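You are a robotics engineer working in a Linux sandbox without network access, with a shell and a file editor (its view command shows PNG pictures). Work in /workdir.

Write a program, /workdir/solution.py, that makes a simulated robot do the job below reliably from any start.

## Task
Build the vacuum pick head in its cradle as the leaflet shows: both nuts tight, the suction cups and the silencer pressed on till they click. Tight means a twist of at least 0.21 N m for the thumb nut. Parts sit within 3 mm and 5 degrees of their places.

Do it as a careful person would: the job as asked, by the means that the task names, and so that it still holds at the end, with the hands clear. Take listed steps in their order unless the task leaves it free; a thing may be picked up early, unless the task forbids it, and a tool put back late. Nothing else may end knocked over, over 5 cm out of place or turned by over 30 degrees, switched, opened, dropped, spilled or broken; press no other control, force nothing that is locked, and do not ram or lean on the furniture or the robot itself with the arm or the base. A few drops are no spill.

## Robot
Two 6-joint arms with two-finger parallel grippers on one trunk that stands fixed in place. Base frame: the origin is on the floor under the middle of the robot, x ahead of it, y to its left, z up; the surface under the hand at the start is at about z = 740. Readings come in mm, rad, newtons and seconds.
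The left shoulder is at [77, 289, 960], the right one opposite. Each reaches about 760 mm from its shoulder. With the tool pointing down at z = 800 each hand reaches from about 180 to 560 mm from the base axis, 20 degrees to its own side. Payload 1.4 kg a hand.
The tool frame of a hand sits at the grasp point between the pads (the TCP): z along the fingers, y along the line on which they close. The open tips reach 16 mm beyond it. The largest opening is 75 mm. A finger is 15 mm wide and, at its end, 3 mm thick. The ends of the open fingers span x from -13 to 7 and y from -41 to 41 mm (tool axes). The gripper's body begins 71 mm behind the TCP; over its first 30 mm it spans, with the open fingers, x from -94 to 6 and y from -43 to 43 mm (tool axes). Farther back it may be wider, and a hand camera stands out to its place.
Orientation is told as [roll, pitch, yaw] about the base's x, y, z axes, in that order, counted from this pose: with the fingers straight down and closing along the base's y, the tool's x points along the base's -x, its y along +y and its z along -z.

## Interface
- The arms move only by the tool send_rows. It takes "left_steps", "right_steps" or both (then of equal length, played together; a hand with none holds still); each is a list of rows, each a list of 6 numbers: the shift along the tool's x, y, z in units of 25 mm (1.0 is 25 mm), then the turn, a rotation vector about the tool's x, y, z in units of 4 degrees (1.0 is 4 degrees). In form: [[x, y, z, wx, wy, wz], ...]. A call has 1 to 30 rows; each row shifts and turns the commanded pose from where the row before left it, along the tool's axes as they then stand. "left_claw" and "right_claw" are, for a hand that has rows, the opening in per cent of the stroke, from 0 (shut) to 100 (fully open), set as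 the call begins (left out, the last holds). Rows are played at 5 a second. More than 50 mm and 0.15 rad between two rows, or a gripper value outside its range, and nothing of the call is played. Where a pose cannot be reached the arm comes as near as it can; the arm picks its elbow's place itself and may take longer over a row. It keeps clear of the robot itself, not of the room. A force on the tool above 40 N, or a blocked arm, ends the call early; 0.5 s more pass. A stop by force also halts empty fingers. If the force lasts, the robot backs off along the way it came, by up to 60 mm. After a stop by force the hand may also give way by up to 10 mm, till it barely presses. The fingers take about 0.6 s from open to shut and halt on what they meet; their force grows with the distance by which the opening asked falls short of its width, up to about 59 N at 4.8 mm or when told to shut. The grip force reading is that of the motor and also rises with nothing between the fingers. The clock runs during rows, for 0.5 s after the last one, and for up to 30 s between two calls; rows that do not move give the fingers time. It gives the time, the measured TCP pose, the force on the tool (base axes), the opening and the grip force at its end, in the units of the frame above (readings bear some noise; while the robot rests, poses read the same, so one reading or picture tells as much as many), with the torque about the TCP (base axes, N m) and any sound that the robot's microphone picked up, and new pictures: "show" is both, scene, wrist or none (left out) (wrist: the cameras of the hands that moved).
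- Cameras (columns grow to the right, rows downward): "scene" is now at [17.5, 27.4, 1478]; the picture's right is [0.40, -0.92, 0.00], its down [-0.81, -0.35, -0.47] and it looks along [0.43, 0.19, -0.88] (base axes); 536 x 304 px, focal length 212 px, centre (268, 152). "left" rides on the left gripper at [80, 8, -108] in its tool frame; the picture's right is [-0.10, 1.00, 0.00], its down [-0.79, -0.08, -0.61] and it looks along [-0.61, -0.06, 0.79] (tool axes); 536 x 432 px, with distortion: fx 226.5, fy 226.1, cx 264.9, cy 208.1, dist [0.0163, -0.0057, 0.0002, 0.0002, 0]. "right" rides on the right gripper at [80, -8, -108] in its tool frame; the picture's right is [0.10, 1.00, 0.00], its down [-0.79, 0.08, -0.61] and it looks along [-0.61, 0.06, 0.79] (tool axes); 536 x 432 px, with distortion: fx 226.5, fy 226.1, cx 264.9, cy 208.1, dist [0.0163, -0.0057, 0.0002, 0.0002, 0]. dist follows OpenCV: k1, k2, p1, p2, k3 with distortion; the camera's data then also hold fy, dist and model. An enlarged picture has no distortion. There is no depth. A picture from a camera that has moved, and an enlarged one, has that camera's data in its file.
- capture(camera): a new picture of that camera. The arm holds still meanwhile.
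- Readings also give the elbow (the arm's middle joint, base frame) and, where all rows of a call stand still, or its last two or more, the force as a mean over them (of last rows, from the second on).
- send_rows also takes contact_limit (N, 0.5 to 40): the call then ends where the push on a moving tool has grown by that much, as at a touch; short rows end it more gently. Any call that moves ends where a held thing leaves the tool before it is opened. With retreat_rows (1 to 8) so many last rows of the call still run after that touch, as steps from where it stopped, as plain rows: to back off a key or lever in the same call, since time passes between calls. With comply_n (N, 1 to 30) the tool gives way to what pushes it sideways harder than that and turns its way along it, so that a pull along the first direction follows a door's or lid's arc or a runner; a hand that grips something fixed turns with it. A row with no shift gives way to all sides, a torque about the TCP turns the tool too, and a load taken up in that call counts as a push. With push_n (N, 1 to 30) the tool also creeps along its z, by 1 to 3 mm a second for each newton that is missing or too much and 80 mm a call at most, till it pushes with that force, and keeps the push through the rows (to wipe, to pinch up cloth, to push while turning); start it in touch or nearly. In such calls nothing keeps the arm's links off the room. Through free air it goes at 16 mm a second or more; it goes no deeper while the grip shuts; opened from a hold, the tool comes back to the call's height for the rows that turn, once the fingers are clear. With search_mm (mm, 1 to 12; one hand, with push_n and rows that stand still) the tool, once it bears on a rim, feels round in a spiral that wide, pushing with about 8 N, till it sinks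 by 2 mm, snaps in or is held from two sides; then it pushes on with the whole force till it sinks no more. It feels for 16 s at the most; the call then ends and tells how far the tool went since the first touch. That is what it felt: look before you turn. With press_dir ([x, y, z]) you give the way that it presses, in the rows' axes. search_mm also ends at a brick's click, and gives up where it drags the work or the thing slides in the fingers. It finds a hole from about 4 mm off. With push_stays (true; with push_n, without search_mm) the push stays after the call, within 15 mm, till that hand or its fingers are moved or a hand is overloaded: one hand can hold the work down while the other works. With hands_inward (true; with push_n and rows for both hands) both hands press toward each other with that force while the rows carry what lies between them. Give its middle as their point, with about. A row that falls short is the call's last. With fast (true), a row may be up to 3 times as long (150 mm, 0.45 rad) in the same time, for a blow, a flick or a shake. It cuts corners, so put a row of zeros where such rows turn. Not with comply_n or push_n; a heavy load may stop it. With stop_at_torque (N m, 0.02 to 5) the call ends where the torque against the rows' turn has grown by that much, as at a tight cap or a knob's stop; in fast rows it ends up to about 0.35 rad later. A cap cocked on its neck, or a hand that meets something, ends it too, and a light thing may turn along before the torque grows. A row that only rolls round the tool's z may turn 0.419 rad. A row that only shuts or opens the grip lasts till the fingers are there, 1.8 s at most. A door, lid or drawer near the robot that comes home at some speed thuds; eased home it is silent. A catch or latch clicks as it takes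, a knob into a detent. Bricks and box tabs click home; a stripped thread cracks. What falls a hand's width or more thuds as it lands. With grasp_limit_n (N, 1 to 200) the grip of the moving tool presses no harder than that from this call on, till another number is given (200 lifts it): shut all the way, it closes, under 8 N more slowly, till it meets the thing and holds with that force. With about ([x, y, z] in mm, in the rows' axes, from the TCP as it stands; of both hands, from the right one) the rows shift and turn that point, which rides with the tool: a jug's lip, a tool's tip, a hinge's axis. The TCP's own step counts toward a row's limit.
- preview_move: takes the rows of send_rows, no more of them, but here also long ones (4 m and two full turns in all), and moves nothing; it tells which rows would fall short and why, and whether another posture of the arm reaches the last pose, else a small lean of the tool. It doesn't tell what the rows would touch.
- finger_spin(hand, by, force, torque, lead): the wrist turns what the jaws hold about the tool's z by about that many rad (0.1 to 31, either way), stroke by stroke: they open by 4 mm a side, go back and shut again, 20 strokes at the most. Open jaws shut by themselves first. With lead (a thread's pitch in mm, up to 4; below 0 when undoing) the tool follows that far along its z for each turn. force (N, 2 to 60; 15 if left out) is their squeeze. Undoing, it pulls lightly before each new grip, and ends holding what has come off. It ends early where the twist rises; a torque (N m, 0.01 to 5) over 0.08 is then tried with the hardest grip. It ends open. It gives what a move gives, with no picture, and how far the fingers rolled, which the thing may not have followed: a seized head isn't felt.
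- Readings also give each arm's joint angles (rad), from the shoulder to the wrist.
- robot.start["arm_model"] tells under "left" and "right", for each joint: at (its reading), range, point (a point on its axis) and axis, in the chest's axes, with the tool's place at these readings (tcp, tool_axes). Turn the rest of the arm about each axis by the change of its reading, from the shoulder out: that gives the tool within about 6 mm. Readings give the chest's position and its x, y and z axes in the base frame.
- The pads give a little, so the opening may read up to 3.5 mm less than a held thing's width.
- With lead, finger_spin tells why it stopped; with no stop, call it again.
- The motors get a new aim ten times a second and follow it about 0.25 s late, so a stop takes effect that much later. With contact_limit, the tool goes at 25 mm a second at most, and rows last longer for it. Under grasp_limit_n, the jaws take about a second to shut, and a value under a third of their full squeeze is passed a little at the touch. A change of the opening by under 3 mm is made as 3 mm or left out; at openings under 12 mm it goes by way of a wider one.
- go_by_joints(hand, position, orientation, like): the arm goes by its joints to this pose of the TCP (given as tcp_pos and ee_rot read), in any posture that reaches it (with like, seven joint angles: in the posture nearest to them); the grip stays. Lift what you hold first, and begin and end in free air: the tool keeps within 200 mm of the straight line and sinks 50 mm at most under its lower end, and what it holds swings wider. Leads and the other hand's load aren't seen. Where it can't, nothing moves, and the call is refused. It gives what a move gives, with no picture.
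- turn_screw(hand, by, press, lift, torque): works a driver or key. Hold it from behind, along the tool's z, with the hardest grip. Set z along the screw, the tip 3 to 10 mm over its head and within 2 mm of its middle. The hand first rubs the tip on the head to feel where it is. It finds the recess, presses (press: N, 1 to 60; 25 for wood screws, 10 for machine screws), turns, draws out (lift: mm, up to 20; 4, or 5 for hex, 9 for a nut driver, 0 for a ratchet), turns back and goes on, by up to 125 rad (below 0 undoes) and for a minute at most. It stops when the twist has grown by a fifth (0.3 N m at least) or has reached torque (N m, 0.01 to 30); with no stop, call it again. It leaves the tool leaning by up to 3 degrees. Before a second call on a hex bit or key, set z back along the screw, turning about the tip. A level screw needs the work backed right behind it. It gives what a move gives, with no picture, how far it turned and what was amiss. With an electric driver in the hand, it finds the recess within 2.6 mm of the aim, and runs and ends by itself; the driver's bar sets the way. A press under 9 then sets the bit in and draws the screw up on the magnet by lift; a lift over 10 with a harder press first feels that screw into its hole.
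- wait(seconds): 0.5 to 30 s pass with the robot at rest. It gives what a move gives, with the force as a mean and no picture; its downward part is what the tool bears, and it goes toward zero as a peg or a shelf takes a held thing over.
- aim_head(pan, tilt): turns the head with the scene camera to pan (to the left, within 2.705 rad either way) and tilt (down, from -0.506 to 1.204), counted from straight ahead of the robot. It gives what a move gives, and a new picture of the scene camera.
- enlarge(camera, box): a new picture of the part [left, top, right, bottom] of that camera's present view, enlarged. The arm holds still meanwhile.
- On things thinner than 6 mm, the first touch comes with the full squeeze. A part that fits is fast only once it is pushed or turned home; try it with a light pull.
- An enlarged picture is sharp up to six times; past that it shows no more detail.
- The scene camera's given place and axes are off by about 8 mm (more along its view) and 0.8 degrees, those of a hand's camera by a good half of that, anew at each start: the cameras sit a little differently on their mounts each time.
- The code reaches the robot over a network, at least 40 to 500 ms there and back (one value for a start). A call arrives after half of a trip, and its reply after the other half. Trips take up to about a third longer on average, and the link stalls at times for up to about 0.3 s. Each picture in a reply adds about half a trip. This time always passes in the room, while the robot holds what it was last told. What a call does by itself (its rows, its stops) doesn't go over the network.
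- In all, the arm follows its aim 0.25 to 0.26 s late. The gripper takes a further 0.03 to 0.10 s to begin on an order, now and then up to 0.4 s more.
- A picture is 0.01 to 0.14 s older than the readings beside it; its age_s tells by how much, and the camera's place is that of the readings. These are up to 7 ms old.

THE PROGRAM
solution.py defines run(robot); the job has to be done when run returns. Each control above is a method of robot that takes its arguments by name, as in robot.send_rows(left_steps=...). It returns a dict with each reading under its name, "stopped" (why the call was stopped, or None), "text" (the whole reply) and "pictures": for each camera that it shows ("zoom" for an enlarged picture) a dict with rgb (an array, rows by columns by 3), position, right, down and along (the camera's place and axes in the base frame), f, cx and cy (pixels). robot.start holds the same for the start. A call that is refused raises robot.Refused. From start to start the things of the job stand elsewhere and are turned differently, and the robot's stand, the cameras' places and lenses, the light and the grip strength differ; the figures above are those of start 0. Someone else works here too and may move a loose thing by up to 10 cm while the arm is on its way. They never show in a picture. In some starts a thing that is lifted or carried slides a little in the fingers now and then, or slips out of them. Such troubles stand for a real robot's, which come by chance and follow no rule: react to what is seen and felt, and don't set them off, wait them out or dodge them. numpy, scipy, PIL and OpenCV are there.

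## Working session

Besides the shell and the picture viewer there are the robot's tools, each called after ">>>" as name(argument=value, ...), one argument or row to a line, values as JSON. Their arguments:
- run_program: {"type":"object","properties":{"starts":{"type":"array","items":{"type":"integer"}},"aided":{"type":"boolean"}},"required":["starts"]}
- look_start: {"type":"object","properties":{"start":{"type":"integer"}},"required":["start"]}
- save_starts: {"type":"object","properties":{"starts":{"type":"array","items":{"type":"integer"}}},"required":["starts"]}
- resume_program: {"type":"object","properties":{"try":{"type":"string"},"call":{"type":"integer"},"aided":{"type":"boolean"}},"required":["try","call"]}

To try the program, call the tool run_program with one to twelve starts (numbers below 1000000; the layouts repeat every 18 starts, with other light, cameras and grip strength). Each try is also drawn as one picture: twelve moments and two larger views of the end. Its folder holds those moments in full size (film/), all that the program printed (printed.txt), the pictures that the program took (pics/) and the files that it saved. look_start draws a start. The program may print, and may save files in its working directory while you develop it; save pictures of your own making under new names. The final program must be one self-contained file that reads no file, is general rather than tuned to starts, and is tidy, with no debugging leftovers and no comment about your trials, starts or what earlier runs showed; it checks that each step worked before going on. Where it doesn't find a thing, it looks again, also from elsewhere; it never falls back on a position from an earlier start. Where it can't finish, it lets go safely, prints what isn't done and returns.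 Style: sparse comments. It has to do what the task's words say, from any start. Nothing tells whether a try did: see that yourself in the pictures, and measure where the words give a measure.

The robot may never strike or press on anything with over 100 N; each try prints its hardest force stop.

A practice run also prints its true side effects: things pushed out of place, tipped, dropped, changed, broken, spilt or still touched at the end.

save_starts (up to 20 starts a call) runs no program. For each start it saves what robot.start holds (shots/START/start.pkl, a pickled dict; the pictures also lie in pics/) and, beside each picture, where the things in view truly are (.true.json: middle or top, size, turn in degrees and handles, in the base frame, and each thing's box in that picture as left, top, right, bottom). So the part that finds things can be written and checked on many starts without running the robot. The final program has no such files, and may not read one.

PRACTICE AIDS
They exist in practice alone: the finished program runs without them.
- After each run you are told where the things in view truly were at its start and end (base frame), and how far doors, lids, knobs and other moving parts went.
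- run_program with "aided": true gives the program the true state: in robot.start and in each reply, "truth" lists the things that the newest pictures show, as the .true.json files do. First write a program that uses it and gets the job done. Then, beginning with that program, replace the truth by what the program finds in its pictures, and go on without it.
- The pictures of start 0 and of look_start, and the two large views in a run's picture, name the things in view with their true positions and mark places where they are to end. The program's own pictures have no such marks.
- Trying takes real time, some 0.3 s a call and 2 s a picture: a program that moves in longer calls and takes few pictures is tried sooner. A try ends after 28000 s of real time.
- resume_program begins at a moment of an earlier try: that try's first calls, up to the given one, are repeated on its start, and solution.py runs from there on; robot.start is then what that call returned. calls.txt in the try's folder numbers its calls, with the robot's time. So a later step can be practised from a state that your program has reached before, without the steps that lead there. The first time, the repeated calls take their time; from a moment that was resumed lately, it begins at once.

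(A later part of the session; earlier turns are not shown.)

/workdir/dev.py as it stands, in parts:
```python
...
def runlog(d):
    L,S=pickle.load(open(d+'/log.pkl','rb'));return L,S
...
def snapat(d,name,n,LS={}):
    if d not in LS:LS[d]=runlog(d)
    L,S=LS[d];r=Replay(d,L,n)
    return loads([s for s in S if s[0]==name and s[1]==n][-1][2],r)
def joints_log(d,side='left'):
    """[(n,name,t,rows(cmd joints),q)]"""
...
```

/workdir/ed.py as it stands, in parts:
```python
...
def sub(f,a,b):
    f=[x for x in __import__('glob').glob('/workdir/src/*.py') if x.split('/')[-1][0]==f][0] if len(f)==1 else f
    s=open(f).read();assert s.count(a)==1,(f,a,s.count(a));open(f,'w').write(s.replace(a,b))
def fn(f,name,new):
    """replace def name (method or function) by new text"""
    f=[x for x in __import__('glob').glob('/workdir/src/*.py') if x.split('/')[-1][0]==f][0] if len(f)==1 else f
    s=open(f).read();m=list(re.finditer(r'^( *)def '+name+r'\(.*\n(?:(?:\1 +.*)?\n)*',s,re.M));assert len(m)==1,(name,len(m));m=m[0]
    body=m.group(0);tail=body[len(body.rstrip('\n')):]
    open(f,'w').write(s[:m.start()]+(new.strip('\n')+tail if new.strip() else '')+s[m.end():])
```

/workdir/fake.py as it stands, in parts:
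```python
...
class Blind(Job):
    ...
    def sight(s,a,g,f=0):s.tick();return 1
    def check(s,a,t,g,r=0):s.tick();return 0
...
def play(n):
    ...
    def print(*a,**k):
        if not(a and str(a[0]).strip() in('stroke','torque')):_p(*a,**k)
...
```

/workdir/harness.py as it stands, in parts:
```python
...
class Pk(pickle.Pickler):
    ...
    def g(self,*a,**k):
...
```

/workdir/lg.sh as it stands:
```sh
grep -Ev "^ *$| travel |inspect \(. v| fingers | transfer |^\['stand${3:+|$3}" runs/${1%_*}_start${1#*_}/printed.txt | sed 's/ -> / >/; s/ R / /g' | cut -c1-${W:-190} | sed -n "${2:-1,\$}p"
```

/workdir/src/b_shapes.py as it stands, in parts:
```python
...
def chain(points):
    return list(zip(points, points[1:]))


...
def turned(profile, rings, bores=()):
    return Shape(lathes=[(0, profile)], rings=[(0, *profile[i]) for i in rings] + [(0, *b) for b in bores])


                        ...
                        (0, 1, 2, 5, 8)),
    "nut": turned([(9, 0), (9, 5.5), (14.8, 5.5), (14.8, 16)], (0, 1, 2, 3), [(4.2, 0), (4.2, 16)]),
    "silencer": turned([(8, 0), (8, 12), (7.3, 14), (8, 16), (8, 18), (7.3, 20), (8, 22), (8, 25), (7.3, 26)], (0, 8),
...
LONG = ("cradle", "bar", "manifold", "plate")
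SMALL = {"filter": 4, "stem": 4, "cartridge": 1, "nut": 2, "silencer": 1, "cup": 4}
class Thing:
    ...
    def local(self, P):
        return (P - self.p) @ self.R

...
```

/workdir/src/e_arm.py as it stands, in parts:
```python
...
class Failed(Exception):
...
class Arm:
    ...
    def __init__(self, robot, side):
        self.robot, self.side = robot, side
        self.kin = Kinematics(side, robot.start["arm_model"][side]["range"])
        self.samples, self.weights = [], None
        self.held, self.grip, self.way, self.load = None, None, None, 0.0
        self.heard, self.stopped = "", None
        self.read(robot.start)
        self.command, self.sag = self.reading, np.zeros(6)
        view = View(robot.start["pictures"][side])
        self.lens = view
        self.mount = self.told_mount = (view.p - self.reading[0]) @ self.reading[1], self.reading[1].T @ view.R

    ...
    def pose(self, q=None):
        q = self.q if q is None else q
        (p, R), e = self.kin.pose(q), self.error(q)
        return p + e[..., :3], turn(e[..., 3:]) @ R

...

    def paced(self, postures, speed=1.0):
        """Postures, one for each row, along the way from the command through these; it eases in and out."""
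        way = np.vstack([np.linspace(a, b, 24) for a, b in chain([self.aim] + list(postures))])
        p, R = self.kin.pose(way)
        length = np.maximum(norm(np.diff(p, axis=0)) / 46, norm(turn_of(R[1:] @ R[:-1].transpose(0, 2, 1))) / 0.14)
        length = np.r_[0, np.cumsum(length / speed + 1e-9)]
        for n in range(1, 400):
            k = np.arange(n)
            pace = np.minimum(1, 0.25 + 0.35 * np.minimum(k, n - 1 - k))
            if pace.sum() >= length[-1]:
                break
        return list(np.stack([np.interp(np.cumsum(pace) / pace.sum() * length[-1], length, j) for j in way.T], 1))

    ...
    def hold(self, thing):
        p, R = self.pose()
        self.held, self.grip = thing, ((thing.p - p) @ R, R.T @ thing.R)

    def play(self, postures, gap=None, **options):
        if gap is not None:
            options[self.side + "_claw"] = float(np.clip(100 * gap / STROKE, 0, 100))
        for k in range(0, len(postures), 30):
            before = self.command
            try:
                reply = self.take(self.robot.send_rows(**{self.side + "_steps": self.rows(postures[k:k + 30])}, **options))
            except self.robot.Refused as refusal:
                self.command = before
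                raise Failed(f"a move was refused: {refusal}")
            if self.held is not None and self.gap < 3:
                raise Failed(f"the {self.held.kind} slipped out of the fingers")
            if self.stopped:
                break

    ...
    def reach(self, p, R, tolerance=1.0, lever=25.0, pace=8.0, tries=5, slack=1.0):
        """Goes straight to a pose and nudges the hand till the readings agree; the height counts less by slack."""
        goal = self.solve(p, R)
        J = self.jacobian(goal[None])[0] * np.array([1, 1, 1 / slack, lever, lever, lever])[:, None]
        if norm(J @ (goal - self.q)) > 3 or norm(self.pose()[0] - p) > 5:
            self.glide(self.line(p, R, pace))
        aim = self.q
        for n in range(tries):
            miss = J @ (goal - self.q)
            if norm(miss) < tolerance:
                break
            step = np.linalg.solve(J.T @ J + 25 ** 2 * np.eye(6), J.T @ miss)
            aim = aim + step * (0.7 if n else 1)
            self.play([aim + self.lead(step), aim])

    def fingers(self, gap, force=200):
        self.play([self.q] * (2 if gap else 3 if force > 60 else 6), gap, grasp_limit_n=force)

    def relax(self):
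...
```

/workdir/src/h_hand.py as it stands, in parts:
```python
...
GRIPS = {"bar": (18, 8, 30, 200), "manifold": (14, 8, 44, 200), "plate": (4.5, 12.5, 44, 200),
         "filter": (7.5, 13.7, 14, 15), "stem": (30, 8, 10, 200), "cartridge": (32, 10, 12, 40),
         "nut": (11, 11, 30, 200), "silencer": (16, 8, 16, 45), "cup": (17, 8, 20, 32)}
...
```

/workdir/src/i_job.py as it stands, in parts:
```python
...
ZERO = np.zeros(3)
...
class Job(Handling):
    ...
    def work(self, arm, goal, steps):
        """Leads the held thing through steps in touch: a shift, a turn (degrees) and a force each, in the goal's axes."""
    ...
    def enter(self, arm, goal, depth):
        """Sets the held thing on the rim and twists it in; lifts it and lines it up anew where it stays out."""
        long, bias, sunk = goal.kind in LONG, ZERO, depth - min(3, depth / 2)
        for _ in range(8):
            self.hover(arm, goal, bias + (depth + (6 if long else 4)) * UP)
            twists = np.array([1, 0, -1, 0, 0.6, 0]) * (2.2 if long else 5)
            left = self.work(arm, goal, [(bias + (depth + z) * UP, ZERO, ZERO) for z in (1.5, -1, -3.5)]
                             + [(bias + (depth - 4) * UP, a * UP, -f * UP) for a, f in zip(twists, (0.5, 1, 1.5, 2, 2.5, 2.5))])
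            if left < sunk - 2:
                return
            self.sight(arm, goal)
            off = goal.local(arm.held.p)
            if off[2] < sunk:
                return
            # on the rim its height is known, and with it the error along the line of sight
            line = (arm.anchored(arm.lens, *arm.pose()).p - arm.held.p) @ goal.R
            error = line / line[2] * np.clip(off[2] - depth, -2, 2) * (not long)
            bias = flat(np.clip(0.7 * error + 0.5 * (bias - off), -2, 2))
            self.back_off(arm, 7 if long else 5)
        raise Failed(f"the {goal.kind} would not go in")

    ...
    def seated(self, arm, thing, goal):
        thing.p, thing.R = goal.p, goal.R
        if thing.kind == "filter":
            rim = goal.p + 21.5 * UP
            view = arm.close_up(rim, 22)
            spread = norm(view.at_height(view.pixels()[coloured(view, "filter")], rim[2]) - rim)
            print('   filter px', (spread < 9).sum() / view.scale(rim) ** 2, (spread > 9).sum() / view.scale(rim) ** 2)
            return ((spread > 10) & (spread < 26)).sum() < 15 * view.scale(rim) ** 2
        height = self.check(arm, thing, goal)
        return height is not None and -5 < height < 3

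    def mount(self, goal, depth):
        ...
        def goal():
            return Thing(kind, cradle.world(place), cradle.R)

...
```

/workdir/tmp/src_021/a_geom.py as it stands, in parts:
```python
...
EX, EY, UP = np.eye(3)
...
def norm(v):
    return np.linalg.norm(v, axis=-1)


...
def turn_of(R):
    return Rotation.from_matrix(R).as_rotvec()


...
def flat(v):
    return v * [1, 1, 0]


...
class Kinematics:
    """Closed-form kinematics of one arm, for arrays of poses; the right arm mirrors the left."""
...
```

```bash
cd /workdir && ls runs | tail -12; sh lg.sh 023_45 '1,400' 'examine|reach|locate| look |inspect' | cut -c1-170 | sed -n '40,150p'
```

```text
020_start9
021_start0
021_start2
022_start0
023_start36
023_start40
023_start41
023_start43
023_start45
023_start46
023_start51
023_start52
  109-109 sight  >0.87 off [-2.1,-3.6,23.6] tilt [-0.6,0.8] grip [-0.7,-0.1,19.8] [-0.8,-0.0] 
 107-109 bring  >  
  114-114 sight  >0.87 off [0.3,1.7,6.8] tilt [0.1,-0.6] grip [-0.3,-0.0,19.4] [-1.0,-0.0] 
  117-117 sight  >0.88 off [-0.6,-0.2,6.8] tilt [0.3,-0.3] grip [-0.3,-0.0,19.4] [-1.0,-0.1] 
  118-118 work  >1.72 off [-1.3,0.3,1.7] F [0.9,0.0,4.5]  
  119-119 sight  >0.94 off [0.1,1.3,2.9] tilt [0.1,-1.2] grip [0.6,0.2,18.5] [-2.0,-0.4] 
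  125-125 sight  >0.94 off [-0.6,-2.5,5.7] tilt [0.4,0.7] grip [-0.3,-0.0,19.4] [-0.9,-0.2] 
  127-127 sight  >0.93 off [-0.7,-2.5,5.8] tilt [0.5,0.6] grip [-0.3,-0.0,19.4] [-1.0,-0.1] 
  129-129 sight  >0.88 off [-0.5,0.1,6.7] tilt [0.5,0.3] grip [-0.3,-0.0,19.4] [-1.0,-0.1] 
  130-130 work  >1.42 off [-0.2,0.8,1.4] F [-0.2,0.2,2.9]  
  131-131 sight  >0.94 off [-0.2,0.9,2.1] tilt [-0.1,-0.4] grip [-0.1,0.0,19.2] [-1.2,-0.2] 
  135-135 sight  >0.93 off [-1.0,-2.4,5.9] tilt [0.2,0.3] grip [-0.3,-0.0,19.4] [-0.9,-0.2] 
  136-136 work  >2.92 off [-1.2,-3.8,2.9] F [-1.6,0.3,4.5]  
  137-137 sight  >0.90 off [-1.0,-5.1,2.9] tilt [0.3,0.4] grip [-0.4,-0.1,19.4] [-0.9,0.1] 
  143-143 sight  >0.91 off [-0.6,1.4,8.3] tilt [0.1,0.3] grip [-0.3,-0.0,19.3] [-0.8,0.1] 
  144-144 work  >1.11 off [-0.3,1.0,1.1] F [-2.1,0.9,4.0]  
  145-145 sight  >0.95 off [0.1,0.9,1.8] tilt [0.1,0.1] grip [-0.3,-0.0,19.3] [-0.9,0.2] 
 110-145 enter  >  
   filter px 57.95898990481022 0.0
 149-149 seated  >True  
96-149 attempt (filter (38.00 0 40.50) 21.50) > t=172.1 
  150-157 pick (L stem[433.3,268.6,775.7]/1.2 g0) >  
 150-157 fetch  >L  
  160-160 sight  >0.80 off [-4.1,-5.6,31.4] tilt [0.1,0.4] grip [0.6,-0.0,38.5] [-0.8,-0.1] 
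 158-160 bring  >  
  165-165 sight  >0.80 off [-0.4,1.0,13.4] tilt [0.1,-0.0] grip [0.6,-0.0,38.5] [-0.9,0.0] 
  166-166 work  >3.11 off [-0.3,1.1,3.1] F [1.5,0.4,1.6]  
 161-166 enter  >  
  167-167 work  >0.31 off [-0.5,0.9,0.3] F [2.8,0.1,9.7]  
  168-168 sight  >0.79 off [0.4,1.5,1.8] tilt [0.3,-0.4] grip [1.3,0.1,38.0] [-1.1,-0.0] 
  169-169 work  >1.83 off [0.5,1.6,1.8] F [0.3,-0.1,10.2]  
  170-170 sight  >0.77 off [-0.1,0.9,1.7] tilt [0.1,0.6] grip [1.0,0.0,37.8] [-0.6,0.1] 
 167-170 feed  >  
  174-174 check  >1.64  
 174-174 seated  >True  
150-174 attempt (stem (38.00 0 50.50) 11.50) > t=198.6 
  175-187 pick (L cartridge[424.8,-120.9,772.2] g20) >  
 175-187 fetch  >L  
  190-190 sight  >0.81 off [-7.1,-7.8,44.4] tilt [0.2,0.3] grip [6.4,-0.3,38.4] [-19.3,0.5] 
 188-190 bring  >  
  195-195 sight  >0.85 off [1.1,0.1,23.3] tilt [-0.4,-1.8] grip [6.1,-0.4,39.6] [-20.7,0.4] 
  196-196 work  >12.99 off [0.4,0.4,13.0] F [2.5,-0.5,-0.6]  
 191-196 enter  >  
  197-197 work  >-0.12 off [0.6,0.2,-0.1] F [0.8,0.7,12.4]  
  198-198 sight  >0.85 off [2.6,8.9,2.5] tilt [-1.7,-8.4] grip [15.3,-0.0,33.6] [-28.4,0.3] 
  199-199 work  >!a move was refused: row 1 steps farther than a row can; nothing moved ? 
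 197-199 feed  >!a move was refused: row 1 steps farther than a row can; nothing moved  
a move was refused: row 1 steps farther than a row can; nothing moved
   202-212 put_down (L cartridge[434.0,492.0,746.0]) >  
  202-212 put_back (L) >  
 200-222 recover (cartridge[368.0,248.2,786.5]) >  2s
  223-231 pick (L cartridge[430.7,491.7,774.4]/2.0 g0) >  
 223-231 fetch  >L  
  234-234 sight  >0.94 off [0.9,-3.1,40.7] tilt [0.1,0.6] grip [-2.1,0.1,41.8] [-0.6,-0.4] 
 232-234 bring  >  
  236-236 sight  >0.91 off [0.7,-1.2,25.4] tilt [-0.1,-0.5] grip [-2.6,-0.1,43.0] [-1.3,-0.4] 
  237-237 work  >15.84 off [-0.2,-0.7,15.8] F [-1.5,0.5,1.1]  
 235-237 enter  >  
  238-238 work  >-1.14 off [0.2,-1.2,-1.1] F [2.2,-0.7,5.7]  
  239-239 sight  >0.89 off [0.3,2.1,-0.0] tilt [-0.9,-2.9] grip [0.6,0.6,42.1] [-4.6,-1.0] 
 238-239 feed  >  
  243-243 check  >0.91  
 243-243 seated  >True  
175-243 attempt (cartridge (0 0 40.50) 21.50) > t=275.3 6s
  244-255 pick (L plate[344.3,598.7,800.5]/1.5 g0) >  
 244-255 fetch  >L  
  258-259 sight  >0.88 off [0.6,-0.7,60.9] tilt [0.7,1.0] grip [0.4,-0.0,16.7] [-0.4,0.1] 
 256-259 bring  >  
 261-262 sight  >0.88 off [1.5,1.0,43.2] tilt [-0.1,0.1] grip [0.4,-0.1,16.7] [-0.4,0.1] 
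 265-266 sight  >0.89 off [1.6,0.8,41.9] tilt [-0.2,-0.0] grip [0.4,-0.0,16.7] [-0.4,-0.0] 
 268-269 sight  >0.89 off [1.7,0.6,41.6] tilt [-0.2,-0.2] grip [0.4,-0.0,16.7] [-0.4,0.1] 
  272-273 sight  >0.89 off [0.9,-0.2,32.5] tilt [0.1,-0.1] grip [0.4,-0.0,16.7] [-0.4,0.1] 
  274-274 work  >19.33 off [-1.5,0.0,19.3] F [3.2,-1.0,-2.1]  
 270-274 enter  >  
  275-275 work  >7.01 off [-1.0,-0.9,7.0] F [0.3,-0.5,3.8]  
  276-276 work  >6.00 off [-0.7,-0.9,6.0] F [1.0,-1.3,9.1]  
  277-278 sight  >0.86 off [0.8,-0.8,6.9] tilt [-0.1,0.5] grip [0.8,0.1,16.3] [-0.4,-0.1] 
  279-279 work  >-0.21 off [-1.5,-0.4,-0.2] F [-0.3,0.0,4.4]  
  280-281 sight  >0.83 off [0.6,-0.5,-0.4] tilt [-0.4,0.2] grip [0.8,0.2,16.1] [-0.9,-0.0] 
 275-281 feed  >  
  285-285 check  >-1.89  
 285-285 seated  >True  
244-285 attempt (plate (0 0 62) 26) > t=316.3 2s
  286-297 pick (L nut[254.4,2.4,780.8] g0) >  
 286-297 fetch  >L  
  300-300 sight  >0.93 off [-1.9,-1.8,42.5] tilt [-0.4,0.1] grip [0.1,0.1,18.0] [-0.6,0.2] 
 298-300 bring  >  
  303-303 sight  >0.97 off [-0.3,-0.5,23.6] tilt [0.1,0.3] grip [0.2,0.1,17.9] [-0.6,0.2] 
  304-304 work  >9.19 off [-0.7,-0.5,9.2] F [-1.6,0.5,1.3]  
 301-304 enter  >  
  309-309 check  >8.34  
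  312-312 check  >9.40  
  315-315 check  >8.16  
  317-317 check  >8.35  
   stroke 0 8.35 0.08 27.5 12 [-1.6,-3.4,-0.7] [3.0,-4.6,0.6] 362.9 
  322-322 check  >7.60  
   stroke 1 7.60 0.12 29.4 12 [-1.1,-2.8,-0.6] [2.1,-2.6,1.5] 371.9 
  327-327 check  >6.65  
   stroke 2 6.65 0.1 27.4 12 [-2.1,-3.9,-0.1] [1.3,-3.6,-1.6] 381.7 
  332-332 check  >6.10  
   stroke 3 6.10 0.07 29.1 12 [0.9,-1.8,-0.6] [4.2,-3.5,-0.3] 391.9 
  338-338 check  >5.22  
   stroke 4 5.22 0.12 29.3 12 [-0.2,-2.3,0.6] [1.5,-2.2,-1.6] 403.1 
  343-343 check  >4.38  
   stroke 5 4.38 0.11 27.5 12 [0.2,-2.0,0.3] [2.4,-4.2,-1.5] 412.1 
  348-348 check  >3.73  
   stroke 6 3.73 0.07 29.4 12 [0.7,-2.0,-0.3] [3.2,-2.9,-0.9] 421.5 
  354-354 check  >2.88  
   stroke 7 2.88 0.07 29.0 12 [0.4,-2.0,0.7] [0.5,-1.9,0.7] 431.6 
  359-359 check  >2.24  
   stroke 8 2.24 0.07 27.5 12 [0.3,-2.1,-0.0] [0.8,-2.0,0.4] 440.6 
```

```bash
cd /workdir && export OMP_NUM_THREADS=1; cat show.py; cat dev.py; python show.py 023_45 198 198r 239 239r 168 168r
```

```text
"""show.py rundir n [n...]: re-run the vision step that began at call n, with overlay. n suffixed r: raw"""
from dev import *
d=glob.glob('runs/'+sys.argv[1].replace('_','_start'))[0];L,S=runlog(d);ims=[]
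V=[];_v=Arm.view
def view(s,p):V.append(_v(s,p));return V[-1]
Arm.view=view;K=float(os.environ.get("K",1));_f=Bench.from_above
def fa(s,*a):V.append(_f(s,*a));return V[-1]
Bench.from_above=fa
for a in sys.argv[2:]:
    n=int(a.strip("r"));V.clear()
    names=[s[0] for s in S if s[1]==n and s[0] in('locate','look','inspect','sight','check','verify')]
    if a.endswith('r') or not names:ims.append(label(np.array(Image.open(picfile(d,L,n)).convert('RGB')),n));continue
    b,args,k=snapat(d,names[-1],n);r=getattr(b,names[-1])(*args,**k);print(n,names[-1],short(args),short(r))
    for v in V:ims.append(label(draw(v,[t for t in b.things if t.kind!="stand"],b.blockers(),k=K,spacing=6),n))
grid(ims,min(3,len(ims)) if len(ims)!=4 else 2)
import glob,json,pickle,sys,time,os
from PIL import Image
for _f in sorted(glob.glob('/workdir/src/[a-z]_*.py')): exec(compile(open(_f).read(),_f,'exec'))
np.set_printoptions(suppress=True,linewidth=200,precision=3)
def picture(f):
    f=f[:-4] if f.endswith('.png') else f
    d=json.load(open(f+'.json'));d['rgb']=np.array(Image.open(f+'.png').convert('RGB'));return d
def load(f): return View(picture(f))
def rpy(r): return Rotation.from_euler('xyz',r).as_matrix()@DOWNWARD
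def draw(view,things,blockers=(),k=1,spacing=4,col=(255,0,255)):
    im=cv2.resize(view.rgb,None,fx=k,fy=k,interpolation=cv2.INTER_CUBIC if k>=1 else cv2.INTER_AREA)
    if things:
      for u,v in view.project(outline(view,things,blockers,spacing/k)[0]): cv2.circle(im,(int(((u+.5)*k-.5)*16),int(((v+.5)*k-.5)*16)),7,col,-1,cv2.LINE_AA,4)
    return im
def grid(ims,cols,out='tmp/a.png'):
    h=max(i.shape[0] for i in ims);w=max(i.shape[1] for i in ims);W=np.zeros((h*((len(ims)+cols-1)//cols),w*cols,3),np.uint8)
    for k,i in enumerate(ims):W[k//cols*h:k//cols*h+i.shape[0],k%cols*w:k%cols*w+i.shape[1]]=i
    Image.fromarray(W).save(out)
def label(im,s):
    im=np.ascontiguousarray(im);cv2.putText(im,str(s),(4,16),0,0.55,(255,0,0),2);return im
def truth(s):
    th={}
    for c in ['scene','left','right']:
        for t in json.load(open(f'shots/{s%18}/pics/000_{c}.true.json'))['things']: th[(t['name'],tuple(t['centre']))]=t
    return list(th.values())
NAMES={'build cradle':'cradle','carrier bar':'bar','vacuum manifold':'manifold','clamp plate':'plate','bronze filter':'filter','cup stem':'stem','venturi cartridge':'cartridge','suction cup':'cup','thumb nut':'nut','silencer':'silencer'}
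def rundir(s): return sorted(glob.glob(f'runs/*_start{s}'))[-1]
def fitshape(kind,make,x,cases,iters=4,reach=0.8,free=None,prior=0.5,quiet=False):
    """cases: (views,things,blockers,freedom_maker). Joint fit of shape parameters with poses eliminated."""
    x=np.array(x,float);free=list(range(len(x))) if free is None else free
    for it in range(iters):
        S=make(x);Sd=[make(x+1e-4*np.eye(len(x))[k]) for k in free];SHAPES[kind]=S;n=len(free);A=np.eye(n)*prior;b=np.zeros(n);ms=[]
        for views,things,blockers,fr in cases:
            for t in things:t.shape=SHAPES[t.kind]
            F=fr() if callable(fr) else fr
            ms.append(refine(views,things,blockers,F,reach,2));Js=[];es=[]
            for v in views:
                for t in things:
                    eye=t.local(v.p);P0,T=t.shape.edges(eye);P=t.world(P0);i=unhidden(v,P,list(things)+list(blockers));i=i[norm(T[i])>0]
                    if not len(i):continue
                    P=P[i];T=T[i]@t.R.T;uv,nn=normals(v,P,unit(T));sc=np.median(v.scale(P));L=max(2,reach*sc);s,g=nearest_edges(v,uv,nn,L)
                    G=np.stack([((v.project(P+0.01*e)-uv)*nn).sum(1)*100 for e in np.eye(3)],1);J=np.zeros((len(P),n))
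                    if t.kind==kind:
                        for k,Sk in enumerate(Sd):
                            Q=Sk.edges(eye)[0]
                            if len(Q)==len(P0):J[:,k]=(((Q-P0)[i]@t.R.T)*G).sum(1)*1e4
                    J=np.hstack([J]+[((t in f.members)-(v in f.members))*np.c_[G,np.cross(P-f.centre,G)]@f.basis for f in F])
                    w=np.sqrt(g/(g+4)*(g>1.5)*np.minimum(1,norm(T)*sc/3))/(1+(s/(0.5*L))**2)/np.hypot(.6,.25*sc);Js.append(J*w[:,None]);es.append(s*w)
            if not Js:continue
            J=np.vstack(Js);e=np.concatenate(es);H=J.T@J;h=J.T@e;h[n:]-=np.concatenate([f.used for f in F]);K=H[:n,n:]@np.linalg.inv(H[n:,n:]+np.eye(len(h)-n))
            A+=H[:n,:n]-K@H[n:,:n];b+=h[:n]-K@h[n:]
        x[free]+=np.linalg.solve(A,b)
    SHAPES[kind]=make(x)
    for c in cases:
        for t in c[1]:t.shape=SHAPES[t.kind]
    if not quiet:print(kind,x.round(2).tolist(),'sd',np.sqrt(np.diag(np.linalg.inv(A))).round(2),'match',np.round([np.min(ms),np.mean(ms)],2))
    return x
def mosaic_of(d):
    d=d+'/pics/';sc=sorted(glob.glob(d+'*_scene.png'))
    sc=[f for f in sc if all(os.path.exists(d+f"{int(f.split('/')[-1][:3])+k:03d}_zoom.png") for k in range(1,10))][0]
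    n=int(sc.split('/')[-1][:3]);w=load(sc)
    return w,stitch(w,[load(d+f'{n+k:03d}_zoom') for k in range(1,10)],(170,-560),(900,760))
exec(open('/workdir/harness.py').read());np.set_printoptions(precision=3)
def runlog(d):
    L,S=pickle.load(open(d+'/log.pkl','rb'));return L,S
class Replay:
    class Refused(Exception):pass
    def __init__(s,d,L,n):s.d=d;s.L=L;s.n=n;s.views=[]
    def __getattr__(s,name):
        def call(**k):
            nm,_,r=s.L[s.n];assert nm==name,(s.n,nm,name);r=dict(r)
            r['pictures']={c:dict(p,rgb=np.array(Image.open(picfile(s.d,s.L,s.n)).convert('RGB'))) for c,p in r['pictures'].items()};s.n+=1;return r
        return call
def picfile(d,L,n):
    F=[f for f in sorted(glob.glob(d+'/pics/*.png'),key=lambda f:int(f.split('/')[-1].split('_')[0])) if '/000_' not in f]
    return F[sum(len(l[2]['pictures']) for l in L[1:n] if isinstance(l[2],dict))]
def snapat(d,name,n,LS={}):
    if d not in LS:LS[d]=runlog(d)
    L,S=LS[d];r=Replay(d,L,n)
    return loads([s for s in S if s[0]==name and s[1]==n][-1][2],r)
def joints_log(d,side='left'):
    """[(n,name,t,rows(cmd joints),q)]"""
    L,S=runlog(d);s=int(d.split('start')[1]);st=None;out=[]
    nm,n0,_=S[0];a=getattr(snapat(d,nm,n0)[0],side);p,R=a.command;kin=a.kin
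    for n in range(n0,len(L)):
        nm,k,r=L[n]
        if not isinstance(r,dict):continue
        C=[]
        for x in np.array(k.get(side+'_steps',[])):p,R=p+R@x[:3]*25,R@turn(x[3:]*4*DEG);C.append(kin.joints(p,R))
        if side+'_tcp_pos' in r:
            P=np.array(r[side+'_tcp_pos']),rpy(r[side+'_ee_rot'])
            if 'now the measured' in r['text'] and C:p,R=P
            out.append((n,nm,r['t'],np.array(C or [kin.joints(p,R)]),kin.joints(*P),len(C),r))
    return out
Dev=Job
198 sight (L cartridge[368.0,248.2,786.5]) 0.85
239 sight (L cartridge[368.0,248.2,786.5]) 0.89
168 sight (L stem[367.8,286.2,796.5]) 0.79
```

View /workdir/tmp/a.png

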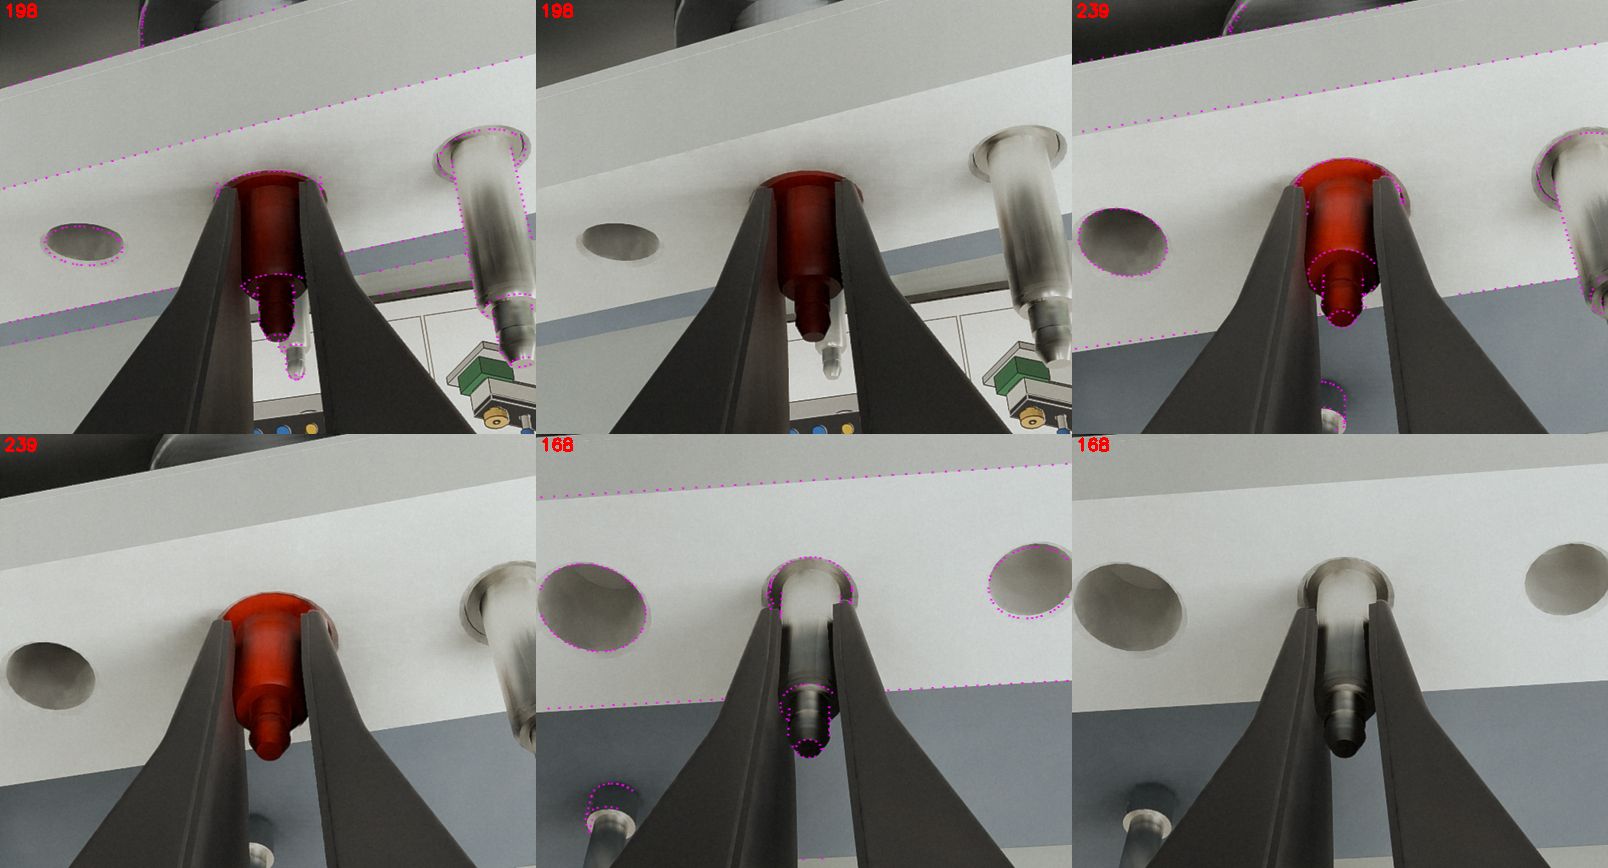

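```bash
cd /workdir && export OMP_NUM_THREADS=1; cat calls.py; python calls.py 023_45 394 406; python calls.py 023_45 98 106;  python calls.py 023_45 288 297
```

```text
from dev import *
d=glob.glob('runs/'+sys.argv[1].replace('_','_start'))[0];L,S=runlog(d);s=sys.argv[4] if len(sys.argv)>4 else 'left'
for n in range(int(sys.argv[2]),min(len(L),int(sys.argv[3])+1)):
    nm,k,r=L[n]
    if isinstance(r,dict) and s+'_tcp_pos' in r and nm not in('capture','enlarge'):print(n,r['t'],len(k.get(s+'_steps',[])),r[s+'_tcp_pos'],r[s+'_ee_rot'],r[s+'_force'],r[s+'_moment'][2],r[s+'_finger_gap'],r[s+'_grip_force'],r.get('heard') or '',(r['stopped'] or '')[:70])
394 487.5 21 [245.9, -153.3, 822.3] [0.017, -0.204, -1.461] [-2.4, 6.8, -0.1] -0.03 30.2 0.0  
397 489.5 5 [247.4, -156.5, 797.7] [0.024, -0.209, -1.466] [2.6, -4.4, 1.3] 0.06 30.2 0.0  
398 490.5 2 [245.3, -153.1, 793.1] [0.024, -0.197, -1.466] [1.6, -3.1, -0.5] -0.06 30.2 0.1  
399 491.8 4 [244.9, -153.3, 769.3] [0.026, -0.201, -1.47] [1.6, -2.8, 1.1] 0.0 30.2 0.0  
400 492.8 2 [244.7, -153.3, 768.4] [0.026, -0.201, -1.47] [-3.1, 8.7, 0.1] -0.03 30.2 0.0  
401 493.7 2 [246.4, -153.7, 769.1] [0.028, -0.204, -1.466] [-3.5, 8.6, -0.3] 0.02 30.2 0.1  
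402 494.7 2 [245.0, -154.3, 770.1] [0.028, -0.203, -1.47] [1.4, -3.3, -0.2] -0.02 30.2 0.1  
403 495.6 2 [245.0, -153.0, 768.8] [0.028, -0.201, -1.468] [2.6, -2.9, 0.4] -0.03 30.2 0.1  
404 497.4 6 [244.3, -152.5, 766.6] [0.026, -0.201, -1.468] [1.2, -1.5, -0.3] 0.03 15.0 40.2  
405 499.0 5 [242.9, -148.3, 791.7] [0.024, -0.188, -1.468] [1.4, 0.2, -2.2] 0.0 15.0 39.8  
99 124.2 7 [300.2, 55.9, 776.1] [0.016, -0.033, -0.874] [0.9, 0.4, 1.5] -0.03 27.8 0.0  
100 125.3 3 [300.0, 57.4, 764.9] [0.021, -0.031, -0.876] [0.4, -0.2, 1.2] 0.01 27.8 0.0  
101 126.3 2 [300.3, 57.6, 765.3] [0.021, -0.032, -0.874] [1.2, -0.4, 0.4] -0.01 27.8 0.1  
102 127.2 2 [300.1, 57.4, 765.3] [0.021, -0.031, -0.876] [-1.4, 2.2, -0.5] 0.03 27.8 0.1  
103 128.2 2 [300.9, 56.3, 765.5] [0.021, -0.033, -0.876] [-2.0, 2.8, 0.2] -0.01 27.8 0.1  
104 129.9 6 [301.0, 57.3, 765.5] [0.021, -0.032, -0.874] [-0.8, 1.1, 0.7] -0.05 13.0 13.9  
105 131.5 5 [300.0, 58.6, 797.4] [0.023, -0.023, -0.876] [-0.1, 0.6, -2.9] 0.02 13.0 14.0  
289 322.1 6 [252.9, 0.2, 781.4] [0.019, -0.028, -1.201] [-0.7, 1.2, 2.1] -0.02 43.7 0.1  
290 323.2 3 [250.1, 3.3, 764.5] [0.016, -0.007, -1.199] [-1.6, 2.7, 1.4] -0.02 43.7 0.1  
291 324.2 2 [251.6, 0.3, 764.6] [0.019, -0.019, -1.201] [1.9, -2.6, -1.9] -0.01 43.7 0.0  
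292 325.1 2 [252.4, 1.1, 764.5] [0.019, -0.019, -1.197] [0.3, -0.2, -1.4] 0.01 43.7 0.0  
293 326.1 2 [252.0, 0.7, 764.7] [0.019, -0.019, -1.199] [-0.1, 0.8, -1.4] 0.0 43.7 0.1  
294 327.0 2 [252.6, -0.1, 765.9] [0.019, -0.019, -1.199] [0.5, -0.7, -1.1] 0.02 43.7 0.1  
295 328.2 3 [253.5, -0.2, 765.3] [0.021, -0.023, -1.197] [-0.7, 0.1, 0.6] -0.01 28.5 56.6  
296 329.8 5 [254.4, -0.9, 796.8] [0.021, -0.021, -1.197] [-2.1, 1.9, -1.5] 0.0 28.5 56.4  
```

```bash
cd /workdir && export OMP_NUM_THREADS=1; cat > t50.py <<'E'
from dev import *
kin=Kinematics('left',np.zeros((7,2)))
for d in sorted(glob.glob('runs/019_*')+glob.glob('runs/020_*')+['runs/023_start45']):
    try: J=joints_log(d)
    except Exception as e: print(d,e);continue
    rows=[];prev=None
    for n,nm,t,C,q,k,r in J:
        if prev is not None and k>=4 and r['left_grip_force']<3:
            rows.append((q,C[-1]-q,C[-1]-C[-4],norm(flat(kin.pose(q)[0]-kin.base))))
        prev=q
    if len(rows)<20:continue
    q,lead,mv,r=map(np.array,zip(*rows));print(d,len(rows))
    for j in range(6):
        m=np.abs(mv[:,j])>0.035
        if m.sum()<8:continue
        s=np.sign(mv[m,j]);x=(r[m]-350)/100
        A=np.c_[s,s*x,1+0*s,x];w=np.linalg.lstsq(A,lead[m,j]*1e3,rcond=None)[0];e=A@w-lead[m,j]*1e3
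        e0=A[:,[0,2]]@np.linalg.lstsq(A[:,[0,2]],lead[m,j]*1e3,rcond=None)[0]-lead[m,j]*1e3
        if j<4:print('  ',j,m.sum(),w.round(1),'res',np.median(abs(e)).round(1),np.median(abs(e0)).round(1))
E
python t50.py
```

```text
runs/019_start0 21
   1 9 [ 10.7 -28.3   4.7  28.5] res 1.6 1.7
   2 9 [ 9.2 -6.7 -2.2  4. ] res 2.8 1.3
   3 20 [ 6.4 -1.   2.8 -2.6] res 2.6 2.4
runs/019_start2 20
   2 8 [ 47.5 -37.1  37.2 -48.3] res 3.6 6.0
   3 19 [ 11.9 -11.9   0.6  -5.3] res 2.8 2.8
runs/019_start7 21
   1 9 [-56.5 -89.6  68.9  91.2] res 1.9 1.7
   2 9 [ 4.6  0.5 -3.3  3.3] res 2.3 2.6
   3 20 [ 6.9 -0.7  1.7  0.2] res 3.5 3.2
runs/020_start0 66
   0 29 [ 4.2 -0.1 -0.1 -1.5] res 1.6 1.6
   1 36 [14.1  6.6 -4.1 -6.3] res 8.6 9.6
   2 33 [11.5  3.4 -0.9 17.3] res 22.0 20.1
   3 60 [  7.5  -6.2   4.7 -11. ] res 7.8 7.4
runs/020_start9 22
   1 8 [15.3 -2.4  2.7  1.1] res 2.2 3.7
   2 13 [ 6.6  1.  -8.5  9. ] res 4.1 4.7
   3 22 [ 7.5 -0.8  0.9 -2.1] res 2.9 3.7
runs/023_start45 60
   0 18 [ 5.1 -2.7  5.6 -1.7] res 1.4 1.7
   1 31 [14.4 -0.2 -0.9  3.1] res 1.6 1.9
   2 28 [ 9.3  0.6 -4.4 -2.4] res 3.0 3.0
   3 58 [8.5 4.1 2.5 2.6] res 5.8 5.7
```

```bash
cd /workdir && export OMP_NUM_THREADS=1; cat > t51.py <<'E'
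from dev import *
d=glob.glob('runs/'+sys.argv[1].replace('_','_start'))[0]
J=joints_log(d,sys.argv[4] if len(sys.argv)>4 else 'left');prev=None
for n,nm,t,C,q,k,r in J:
    if int(sys.argv[2])<=n<=int(sys.argv[3]):print(n,nm[:4],k,'lead',((C[-1]-q)*1e3).round(0),'moved',((q-prev)*1e3).round(0))
    prev=q
E
python t51.py 023_45 393 406; python - <<'E'
from dev import *
for n in(395,406):
    L,S=runlog('runs/023_start45');nm=[s[0] for s in S if s[1]==n][-1]
    b=snapat('runs/023_start45',nm,n)[0];print(n,b.left.sag*1e3,b.left.q)
E
```

```text
393 send 5 lead [  1. -13. -14.  -3.   3.  -1.] moved [ -0. -46. -50. 104.   2.  -0.]
394 send 21 lead [  3.  19. -11. -19.  12.  -4.] moved [  802.   544.  -763.    30.   -38. -1511.]
397 send 5 lead [  6.  14.  18. -28.  16.  -7.] moved [  1.  37.  30. -74.   5.  -3.]
398 send 2 lead [  2.   8.  -2. -11.   9.  -7.] moved [ 3.  0. 18. -7.  4.  2.]
399 send 4 lead [  4.  18.   4. -16.  15.  -8.] moved [  1.  30.  40. -75.   0.  -2.]
400 send 2 lead [  2.   2.   2. -14.  11.  -5.] moved [ 0.  1.  2. -3.  0.  0.]
401 send 2 lead [  4.  -1.   3. -11.  10.  -6.] moved [-3. -0. -2. -1.  1.  2.]
402 send 2 lead [  2.  -4.   6. -14.  10.  -6.] moved [ 3. -0. -3.  5.  0. -1.]
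403 send 2 lead [ 2. -4. -3. -8.  9. -6.] moved [-1. -1.  8. -5.  1.  1.]
404 send 6 lead [ 2.  5. -1. -9. 13. -5.] moved [ 0.  1.  7. -8. -2.  0.]
405 send 5 lead [  2. -15. -23.   8.  10.  -6.] moved [  0. -44. -20.  77.   1.  -1.]
395 [  0.174   5.403  -5.509 -12.648   7.567  -5.107] [ 1.192  0.954  1.04   0.946  1.533 -0.263]
406 [  2.553   0.662 -14.648  -0.412  10.963  -5.107] [ 1.198  0.979  1.119  0.856  1.544 -0.265]
```

```bash
cd /workdir && export OMP_NUM_THREADS=1; cp -r src tmp/src_023; cat ed.py; python - <<'E'
from ed import *
sub('e','''        way = np.vstack([np.linspace(a, b, 24) for a, b in chain([self.aim] + list(postures))])
        p, R = self.kin.pose(way)
        length = np.maximum(norm(np.diff(p, axis=0)) / 46, norm(turn_of(R[1:] @ R[:-1].transpose(0, 2, 1))) / 0.14)
        length = np.r_[0, np.cumsum(length / speed + 1e-9)]
''','''        way = np.vstack([np.linspace(a, b, 24) for a, b in chain([self.aim, *postures])])
        length = np.r_[0, np.cumsum(self.lengths(way) / speed + 1e-9)]
''')
sub('e','''    def paced(self''','''    def lengths(self, way):
        """The steps between these postures, in rows."""
        p, R = self.kin.pose(way)
        return np.maximum(norm(np.diff(p, axis=0)) / 46, norm(turn_of(R[1:] @ R[:-1].transpose(0, 2, 1))) / 0.14)

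    def paced(self''')
sub('e','''        for k in range(0, len(postures), 30):
            before = self.command
''','''        way, self.nudged = np.array([self.aim, *postures]), False
        pieces = 1 + (self.lengths(way) / (3.1 if options.get("fast") else 1.04)).astype(int)
        postures = np.vstack([np.linspace(a, b, n + 1)[1:] for (a, b), n in zip(chain(way), pieces)])
        for k in range(0, len(postures), 30):
            before = self.command
''')
sub('e','''        self.heard, self.stopped = "", None
''','''        self.heard, self.stopped, self.nudged = "", None, False
''')
sub('e','''            self.play([aim + self.lead(step), aim])
''','''            self.play([aim + self.lead(step), aim])
            self.nudged = True
''')
sub('e','''        self.play([self.q] * (2 if gap else 3 if force > 60 else 6), gap, grasp_limit_n=force)
''','''        rest = self.aim if self.nudged else self.q
        self.play([rest] * (2 if gap else 3 if force > 60 else 6), gap, grasp_limit_n=force)
''')
sub('h','"filter": (7.5, 13.7, 14, 15)','"filter": (7.7, 13.9, 14, 15)')
sub('b','"nut": turned([(9, 0), (9, 5.5), (14.8, 5.5), (14.8, 16)]','"nut": turned([(9, 0), (9, 4.8), (14.8, 4.8), (14.8, 16)]')
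fn('i','feed','''    def gauge(self, arm, goal):
        """Sees how high the held thing stands over its seat; a small part is taken to be in its hole if it looks so."""
        twin = Thing(goal.kind, goal.p + max(goal.local(arm.held.p)[2], 0) * UP, goal.R)
        height = self.check(arm, twin, goal, 5) if goal.kind in SMALL else None
        if height is None:
            self.sight(arm, goal)
        else:
            arm.held.p = flat(arm.held.p) + (goal.p[2] + height) * UP
            arm.hold(arm.held)
        return goal.local(arm.held.p)[2]

    def feed(self, arm, goal):
        """Feeds the held thing down to its seat, and rocks it where it jams."""
        stalls, enough = 0, 2.2 if goal.kind in LONG else 3.0
        for _ in range(14):
            before = left = goal.local(arm.held.p)[2]
            if before > 1:
                rock = [(before * UP, way * (1 + stalls), ZERO) for way in (EY, EX, -EY, -EX, EY / 2)] * (stalls > 0)
                heights = np.linspace(before, max(-2, before - 16), 5)
                push = [(heights[-1] * UP, ZERO, -(3 + stalls) * UP)] * int(heights[-1] < 0)
                left = self.work(arm, goal, rock + [(z * UP, ZERO, ZERO) for z in heights] + push)
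            if (left < enough or before - left < 10) and self.gauge(arm, goal) < enough:
                return
            stalls = min(stalls + 1, 3) if before - left < 10 else 0
        raise Failed(f"the {goal.kind} jammed")
''')
sub('i','''            if off[2] < sunk:
                return
''','''            if off[2] < sunk or goal.kind == "filter" and off[2] < depth - 1.2 and norm(flat(off)) < 1.3:
                return
''')
sub('i','-5 < height < 3\n','-5 < height < 3.5\n')
E
sh lg.sh 023_45 '1,400' 'examine|reach|locate| look |inspect' | cut -c1-170 | sed -n '151,200p'
```

```text
import re
def sub(f,a,b):
    f=[x for x in __import__('glob').glob('/workdir/src/*.py') if x.split('/')[-1][0]==f][0] if len(f)==1 else f
    s=open(f).read();assert s.count(a)==1,(f,a,s.count(a));open(f,'w').write(s.replace(a,b))
def fn(f,name,new):
    """replace def name (method or function) by new text"""
    f=[x for x in __import__('glob').glob('/workdir/src/*.py') if x.split('/')[-1][0]==f][0] if len(f)==1 else f
    s=open(f).read();m=list(re.finditer(r'^( *)def '+name+r'\(.*\n(?:(?:\1 +.*)?\n)*',s,re.M));assert len(m)==1,(name,len(m));m=m[0]
    body=m.group(0);tail=body[len(body.rstrip('\n')):]
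    open(f,'w').write(s[:m.start()]+(new.strip('\n')+tail if new.strip() else '')+s[m.end():])
  364-364 check  >1.45  
   stroke 9 1.45 0.11 29.3 12 [0.1,-1.7,-0.0] [0.8,-2.6,-0.5] 450.0 
  369-369 check  >0.75  
   stroke 10 0.75 -0.09 27.4 6 [4.6,-4.5,0.7] [0.4,0.8,0.2] 458.5 stopped in row 7 (left hand): the torque grew by the amount asked; the commanded pose is n
   torque 0.05 0.023 0.15 28.5 [-1.9,-0.6,0.9] 
   torque 0.086 0.06 0.15 28.5 [-2.8,1.1,0.7] 
   torque 0.123 0.1 0.06 28.2 [-2.7,0.0,0.3] 
   torque 0.17 0.162 -0.05 27.5 [-2.2,0.9,-0.7] 
   torque 0.22 0.199 0.07 27.4 [-2.6,0.7,0.0] 
   torque 0.266 0.231 0.27 27.2 [-3.0,0.8,0.7] 
   torque 0.288 0.243 0.26 27.2 [-2.2,-0.8,0.1] 
   torque 0.31 0.267 0.32 27.0 [-3.2,0.0,-0.5] 
   torque 0.325 0.274 0.35 27.0 [-2.7,-1.1,0.5] 
   torque 0.336 0.283 0.35 27.0 [-2.9,-0.3,0.6] 
   torque 0.348 0.288 0.35 27.2 [-2.5,-0.1,-0.6] 
   torque 0.359 0.301 0.35 27.2 [-3.4,-1.1,0.1] 
   torque 0.37 0.321 0.36 27.2 [-5.1,-0.2,-0.5] 
   torque 0.38 0.327 0.37 27.2 [-4.1,-0.1,0.3] 
 307-391 tighten (L nut[368.8,130.2,816.7] nut[368.8,130.2,816.0]) >  3s
286-393 attempt (nut (-118.00 0 70) 18) > t=482.2 4s
  394-406 pick (L silencer[246.6,-147.2,775.5]/3.9 g10) >  
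 394-406 fetch  >L  
  409-409 sight  >0.92 off [-2.1,-0.1,33.4] tilt [0.1,0.1] grip [-0.4,0.2,15.2] [-4.8,0.4] 
 407-409 bring  >  
   414-414 sight  >0.91 off [1.2,0.9,12.4] tilt [-0.3,-0.1] grip [-0.3,0.2,15.1] [-4.9,0.2] 
   415-415 work  >3.33 off [1.1,0.3,3.3] F [0.8,0.3,2.9]  
  410-415 enter  >  
  416-416 work  >2.75 off [0.4,0.7,2.8] F [-1.3,-0.5,7.8]  
  417-417 work  >0.39 off [-0.3,2.0,0.4] F [-3.3,0.4,18.4] heard: snap 
 410-417 press  >  
  421-421 check  >0.24  
 421-421 seated  >True  
394-421 attempt (silencer (0 0 79) 8.50) > t=518.5 2s
  422-429 pick (L cup[259.4,82.2,777.9] g0) >  
 422-429 fetch  >L  
  432-432 sight  >0.92 off [0.2,-3.5,35.2] tilt [-0.3,1.1] grip [-2.8,-0.3,25.8] [-0.1,-0.1] 
 430-432 bring  >  
   437-437 sight  >0.94 off [1.5,0.5,13.2] tilt [0.1,0.1] grip [-1.9,-0.2,24.6] [-0.1,0.0] 
   441-441 sight  >0.95 off [0.5,0.7,10.7] tilt [0.1,-0.2] grip [-1.9,-0.2,24.6] [-0.1,-0.0] 
   442-442 work  >-0.67 off [0.6,1.0,-0.7] F [1.1,0.4,1.0]  
  433-442 enter  >  
  443-443 work  >-2.05 off [-0.1,-0.3,-2.0] F [4.6,-0.1,9.1]  
  444-444 work  >-4.06 off [0.6,-0.5,-4.1] F [1.6,-0.1,16.4] heard: snap 
 433-444 press  >  
  448-448 check  >-1.79  
 448-448 seated  >True  
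422-448 attempt (cup (38.00 0 91) 8.50) > t=550.9 3s
5 [364.7,129.2,835.8] [2.0,1.4,-0.7]
10 [362.8,128.4,835.8] [10.0,-0.6,0.0]
15 [367.9,128.8,835.9] [1.6,0.6,0.8]
```

```bash
cd /workdir && export OMP_NUM_THREADS=1; python - <<'E'
from ed import *
sub('i','self.check(arm, twin, goal, 5)','self.check(arm, twin, goal, 12)')
sub('i','''        height = self.check(arm, thing, goal)
        return height is not None and -5''','''        height = self.check(arm, thing, goal, 12 * (thing.kind in ("stem", "cartridge")))
        return height is not None and -5''')
E
cat > t52.py <<'E'
from dev import *
d='runs/023_start45'
for n in(168,170,198,239):
  for dz in(0,7):
    b,a,k=snapat(d,'sight',n);arm,g=a[:2];arm.held.p=arm.held.p+dz*UP;arm.hold(arm.held);print(n,dz,b.gauge(arm,g),g.local(arm.held.p))
for n in(174,243):
  for dz in(0,9):
    b,a,k=snapat(d,'check',n);a[1].p=a[1].p+dz*UP;print(n,dz,b.check(*a[:3],12),a[1].match)
E
python t52.py
```

```text
168 0 1.0335712535067767 [0.236 0.339 1.034]
168 7 1.0295490113802974 [0.239 0.331 1.03 ]
170 0 0.873608888494646 [-0.032  0.955  0.874]
170 7 0.8888348742671375 [-0.056  0.962  0.889]
198 0 0.8464580695107298 [-0.267 -1.334  0.846]
198 7 0.8513686028036983 [-0.284 -1.307  0.851]
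239 0 0.09916745460795809 [-0.609 -1.052  0.099]
239 7 0.10376230417335171 [-0.612 -1.052  0.104]
174 0 1.674067225866746 0.9583333333333334
174 9 1.6739116145827353 0.9583333333333334
243 0 0.9455924863828964 0.84375
243 9 0.9000614550563107 0.84375
```

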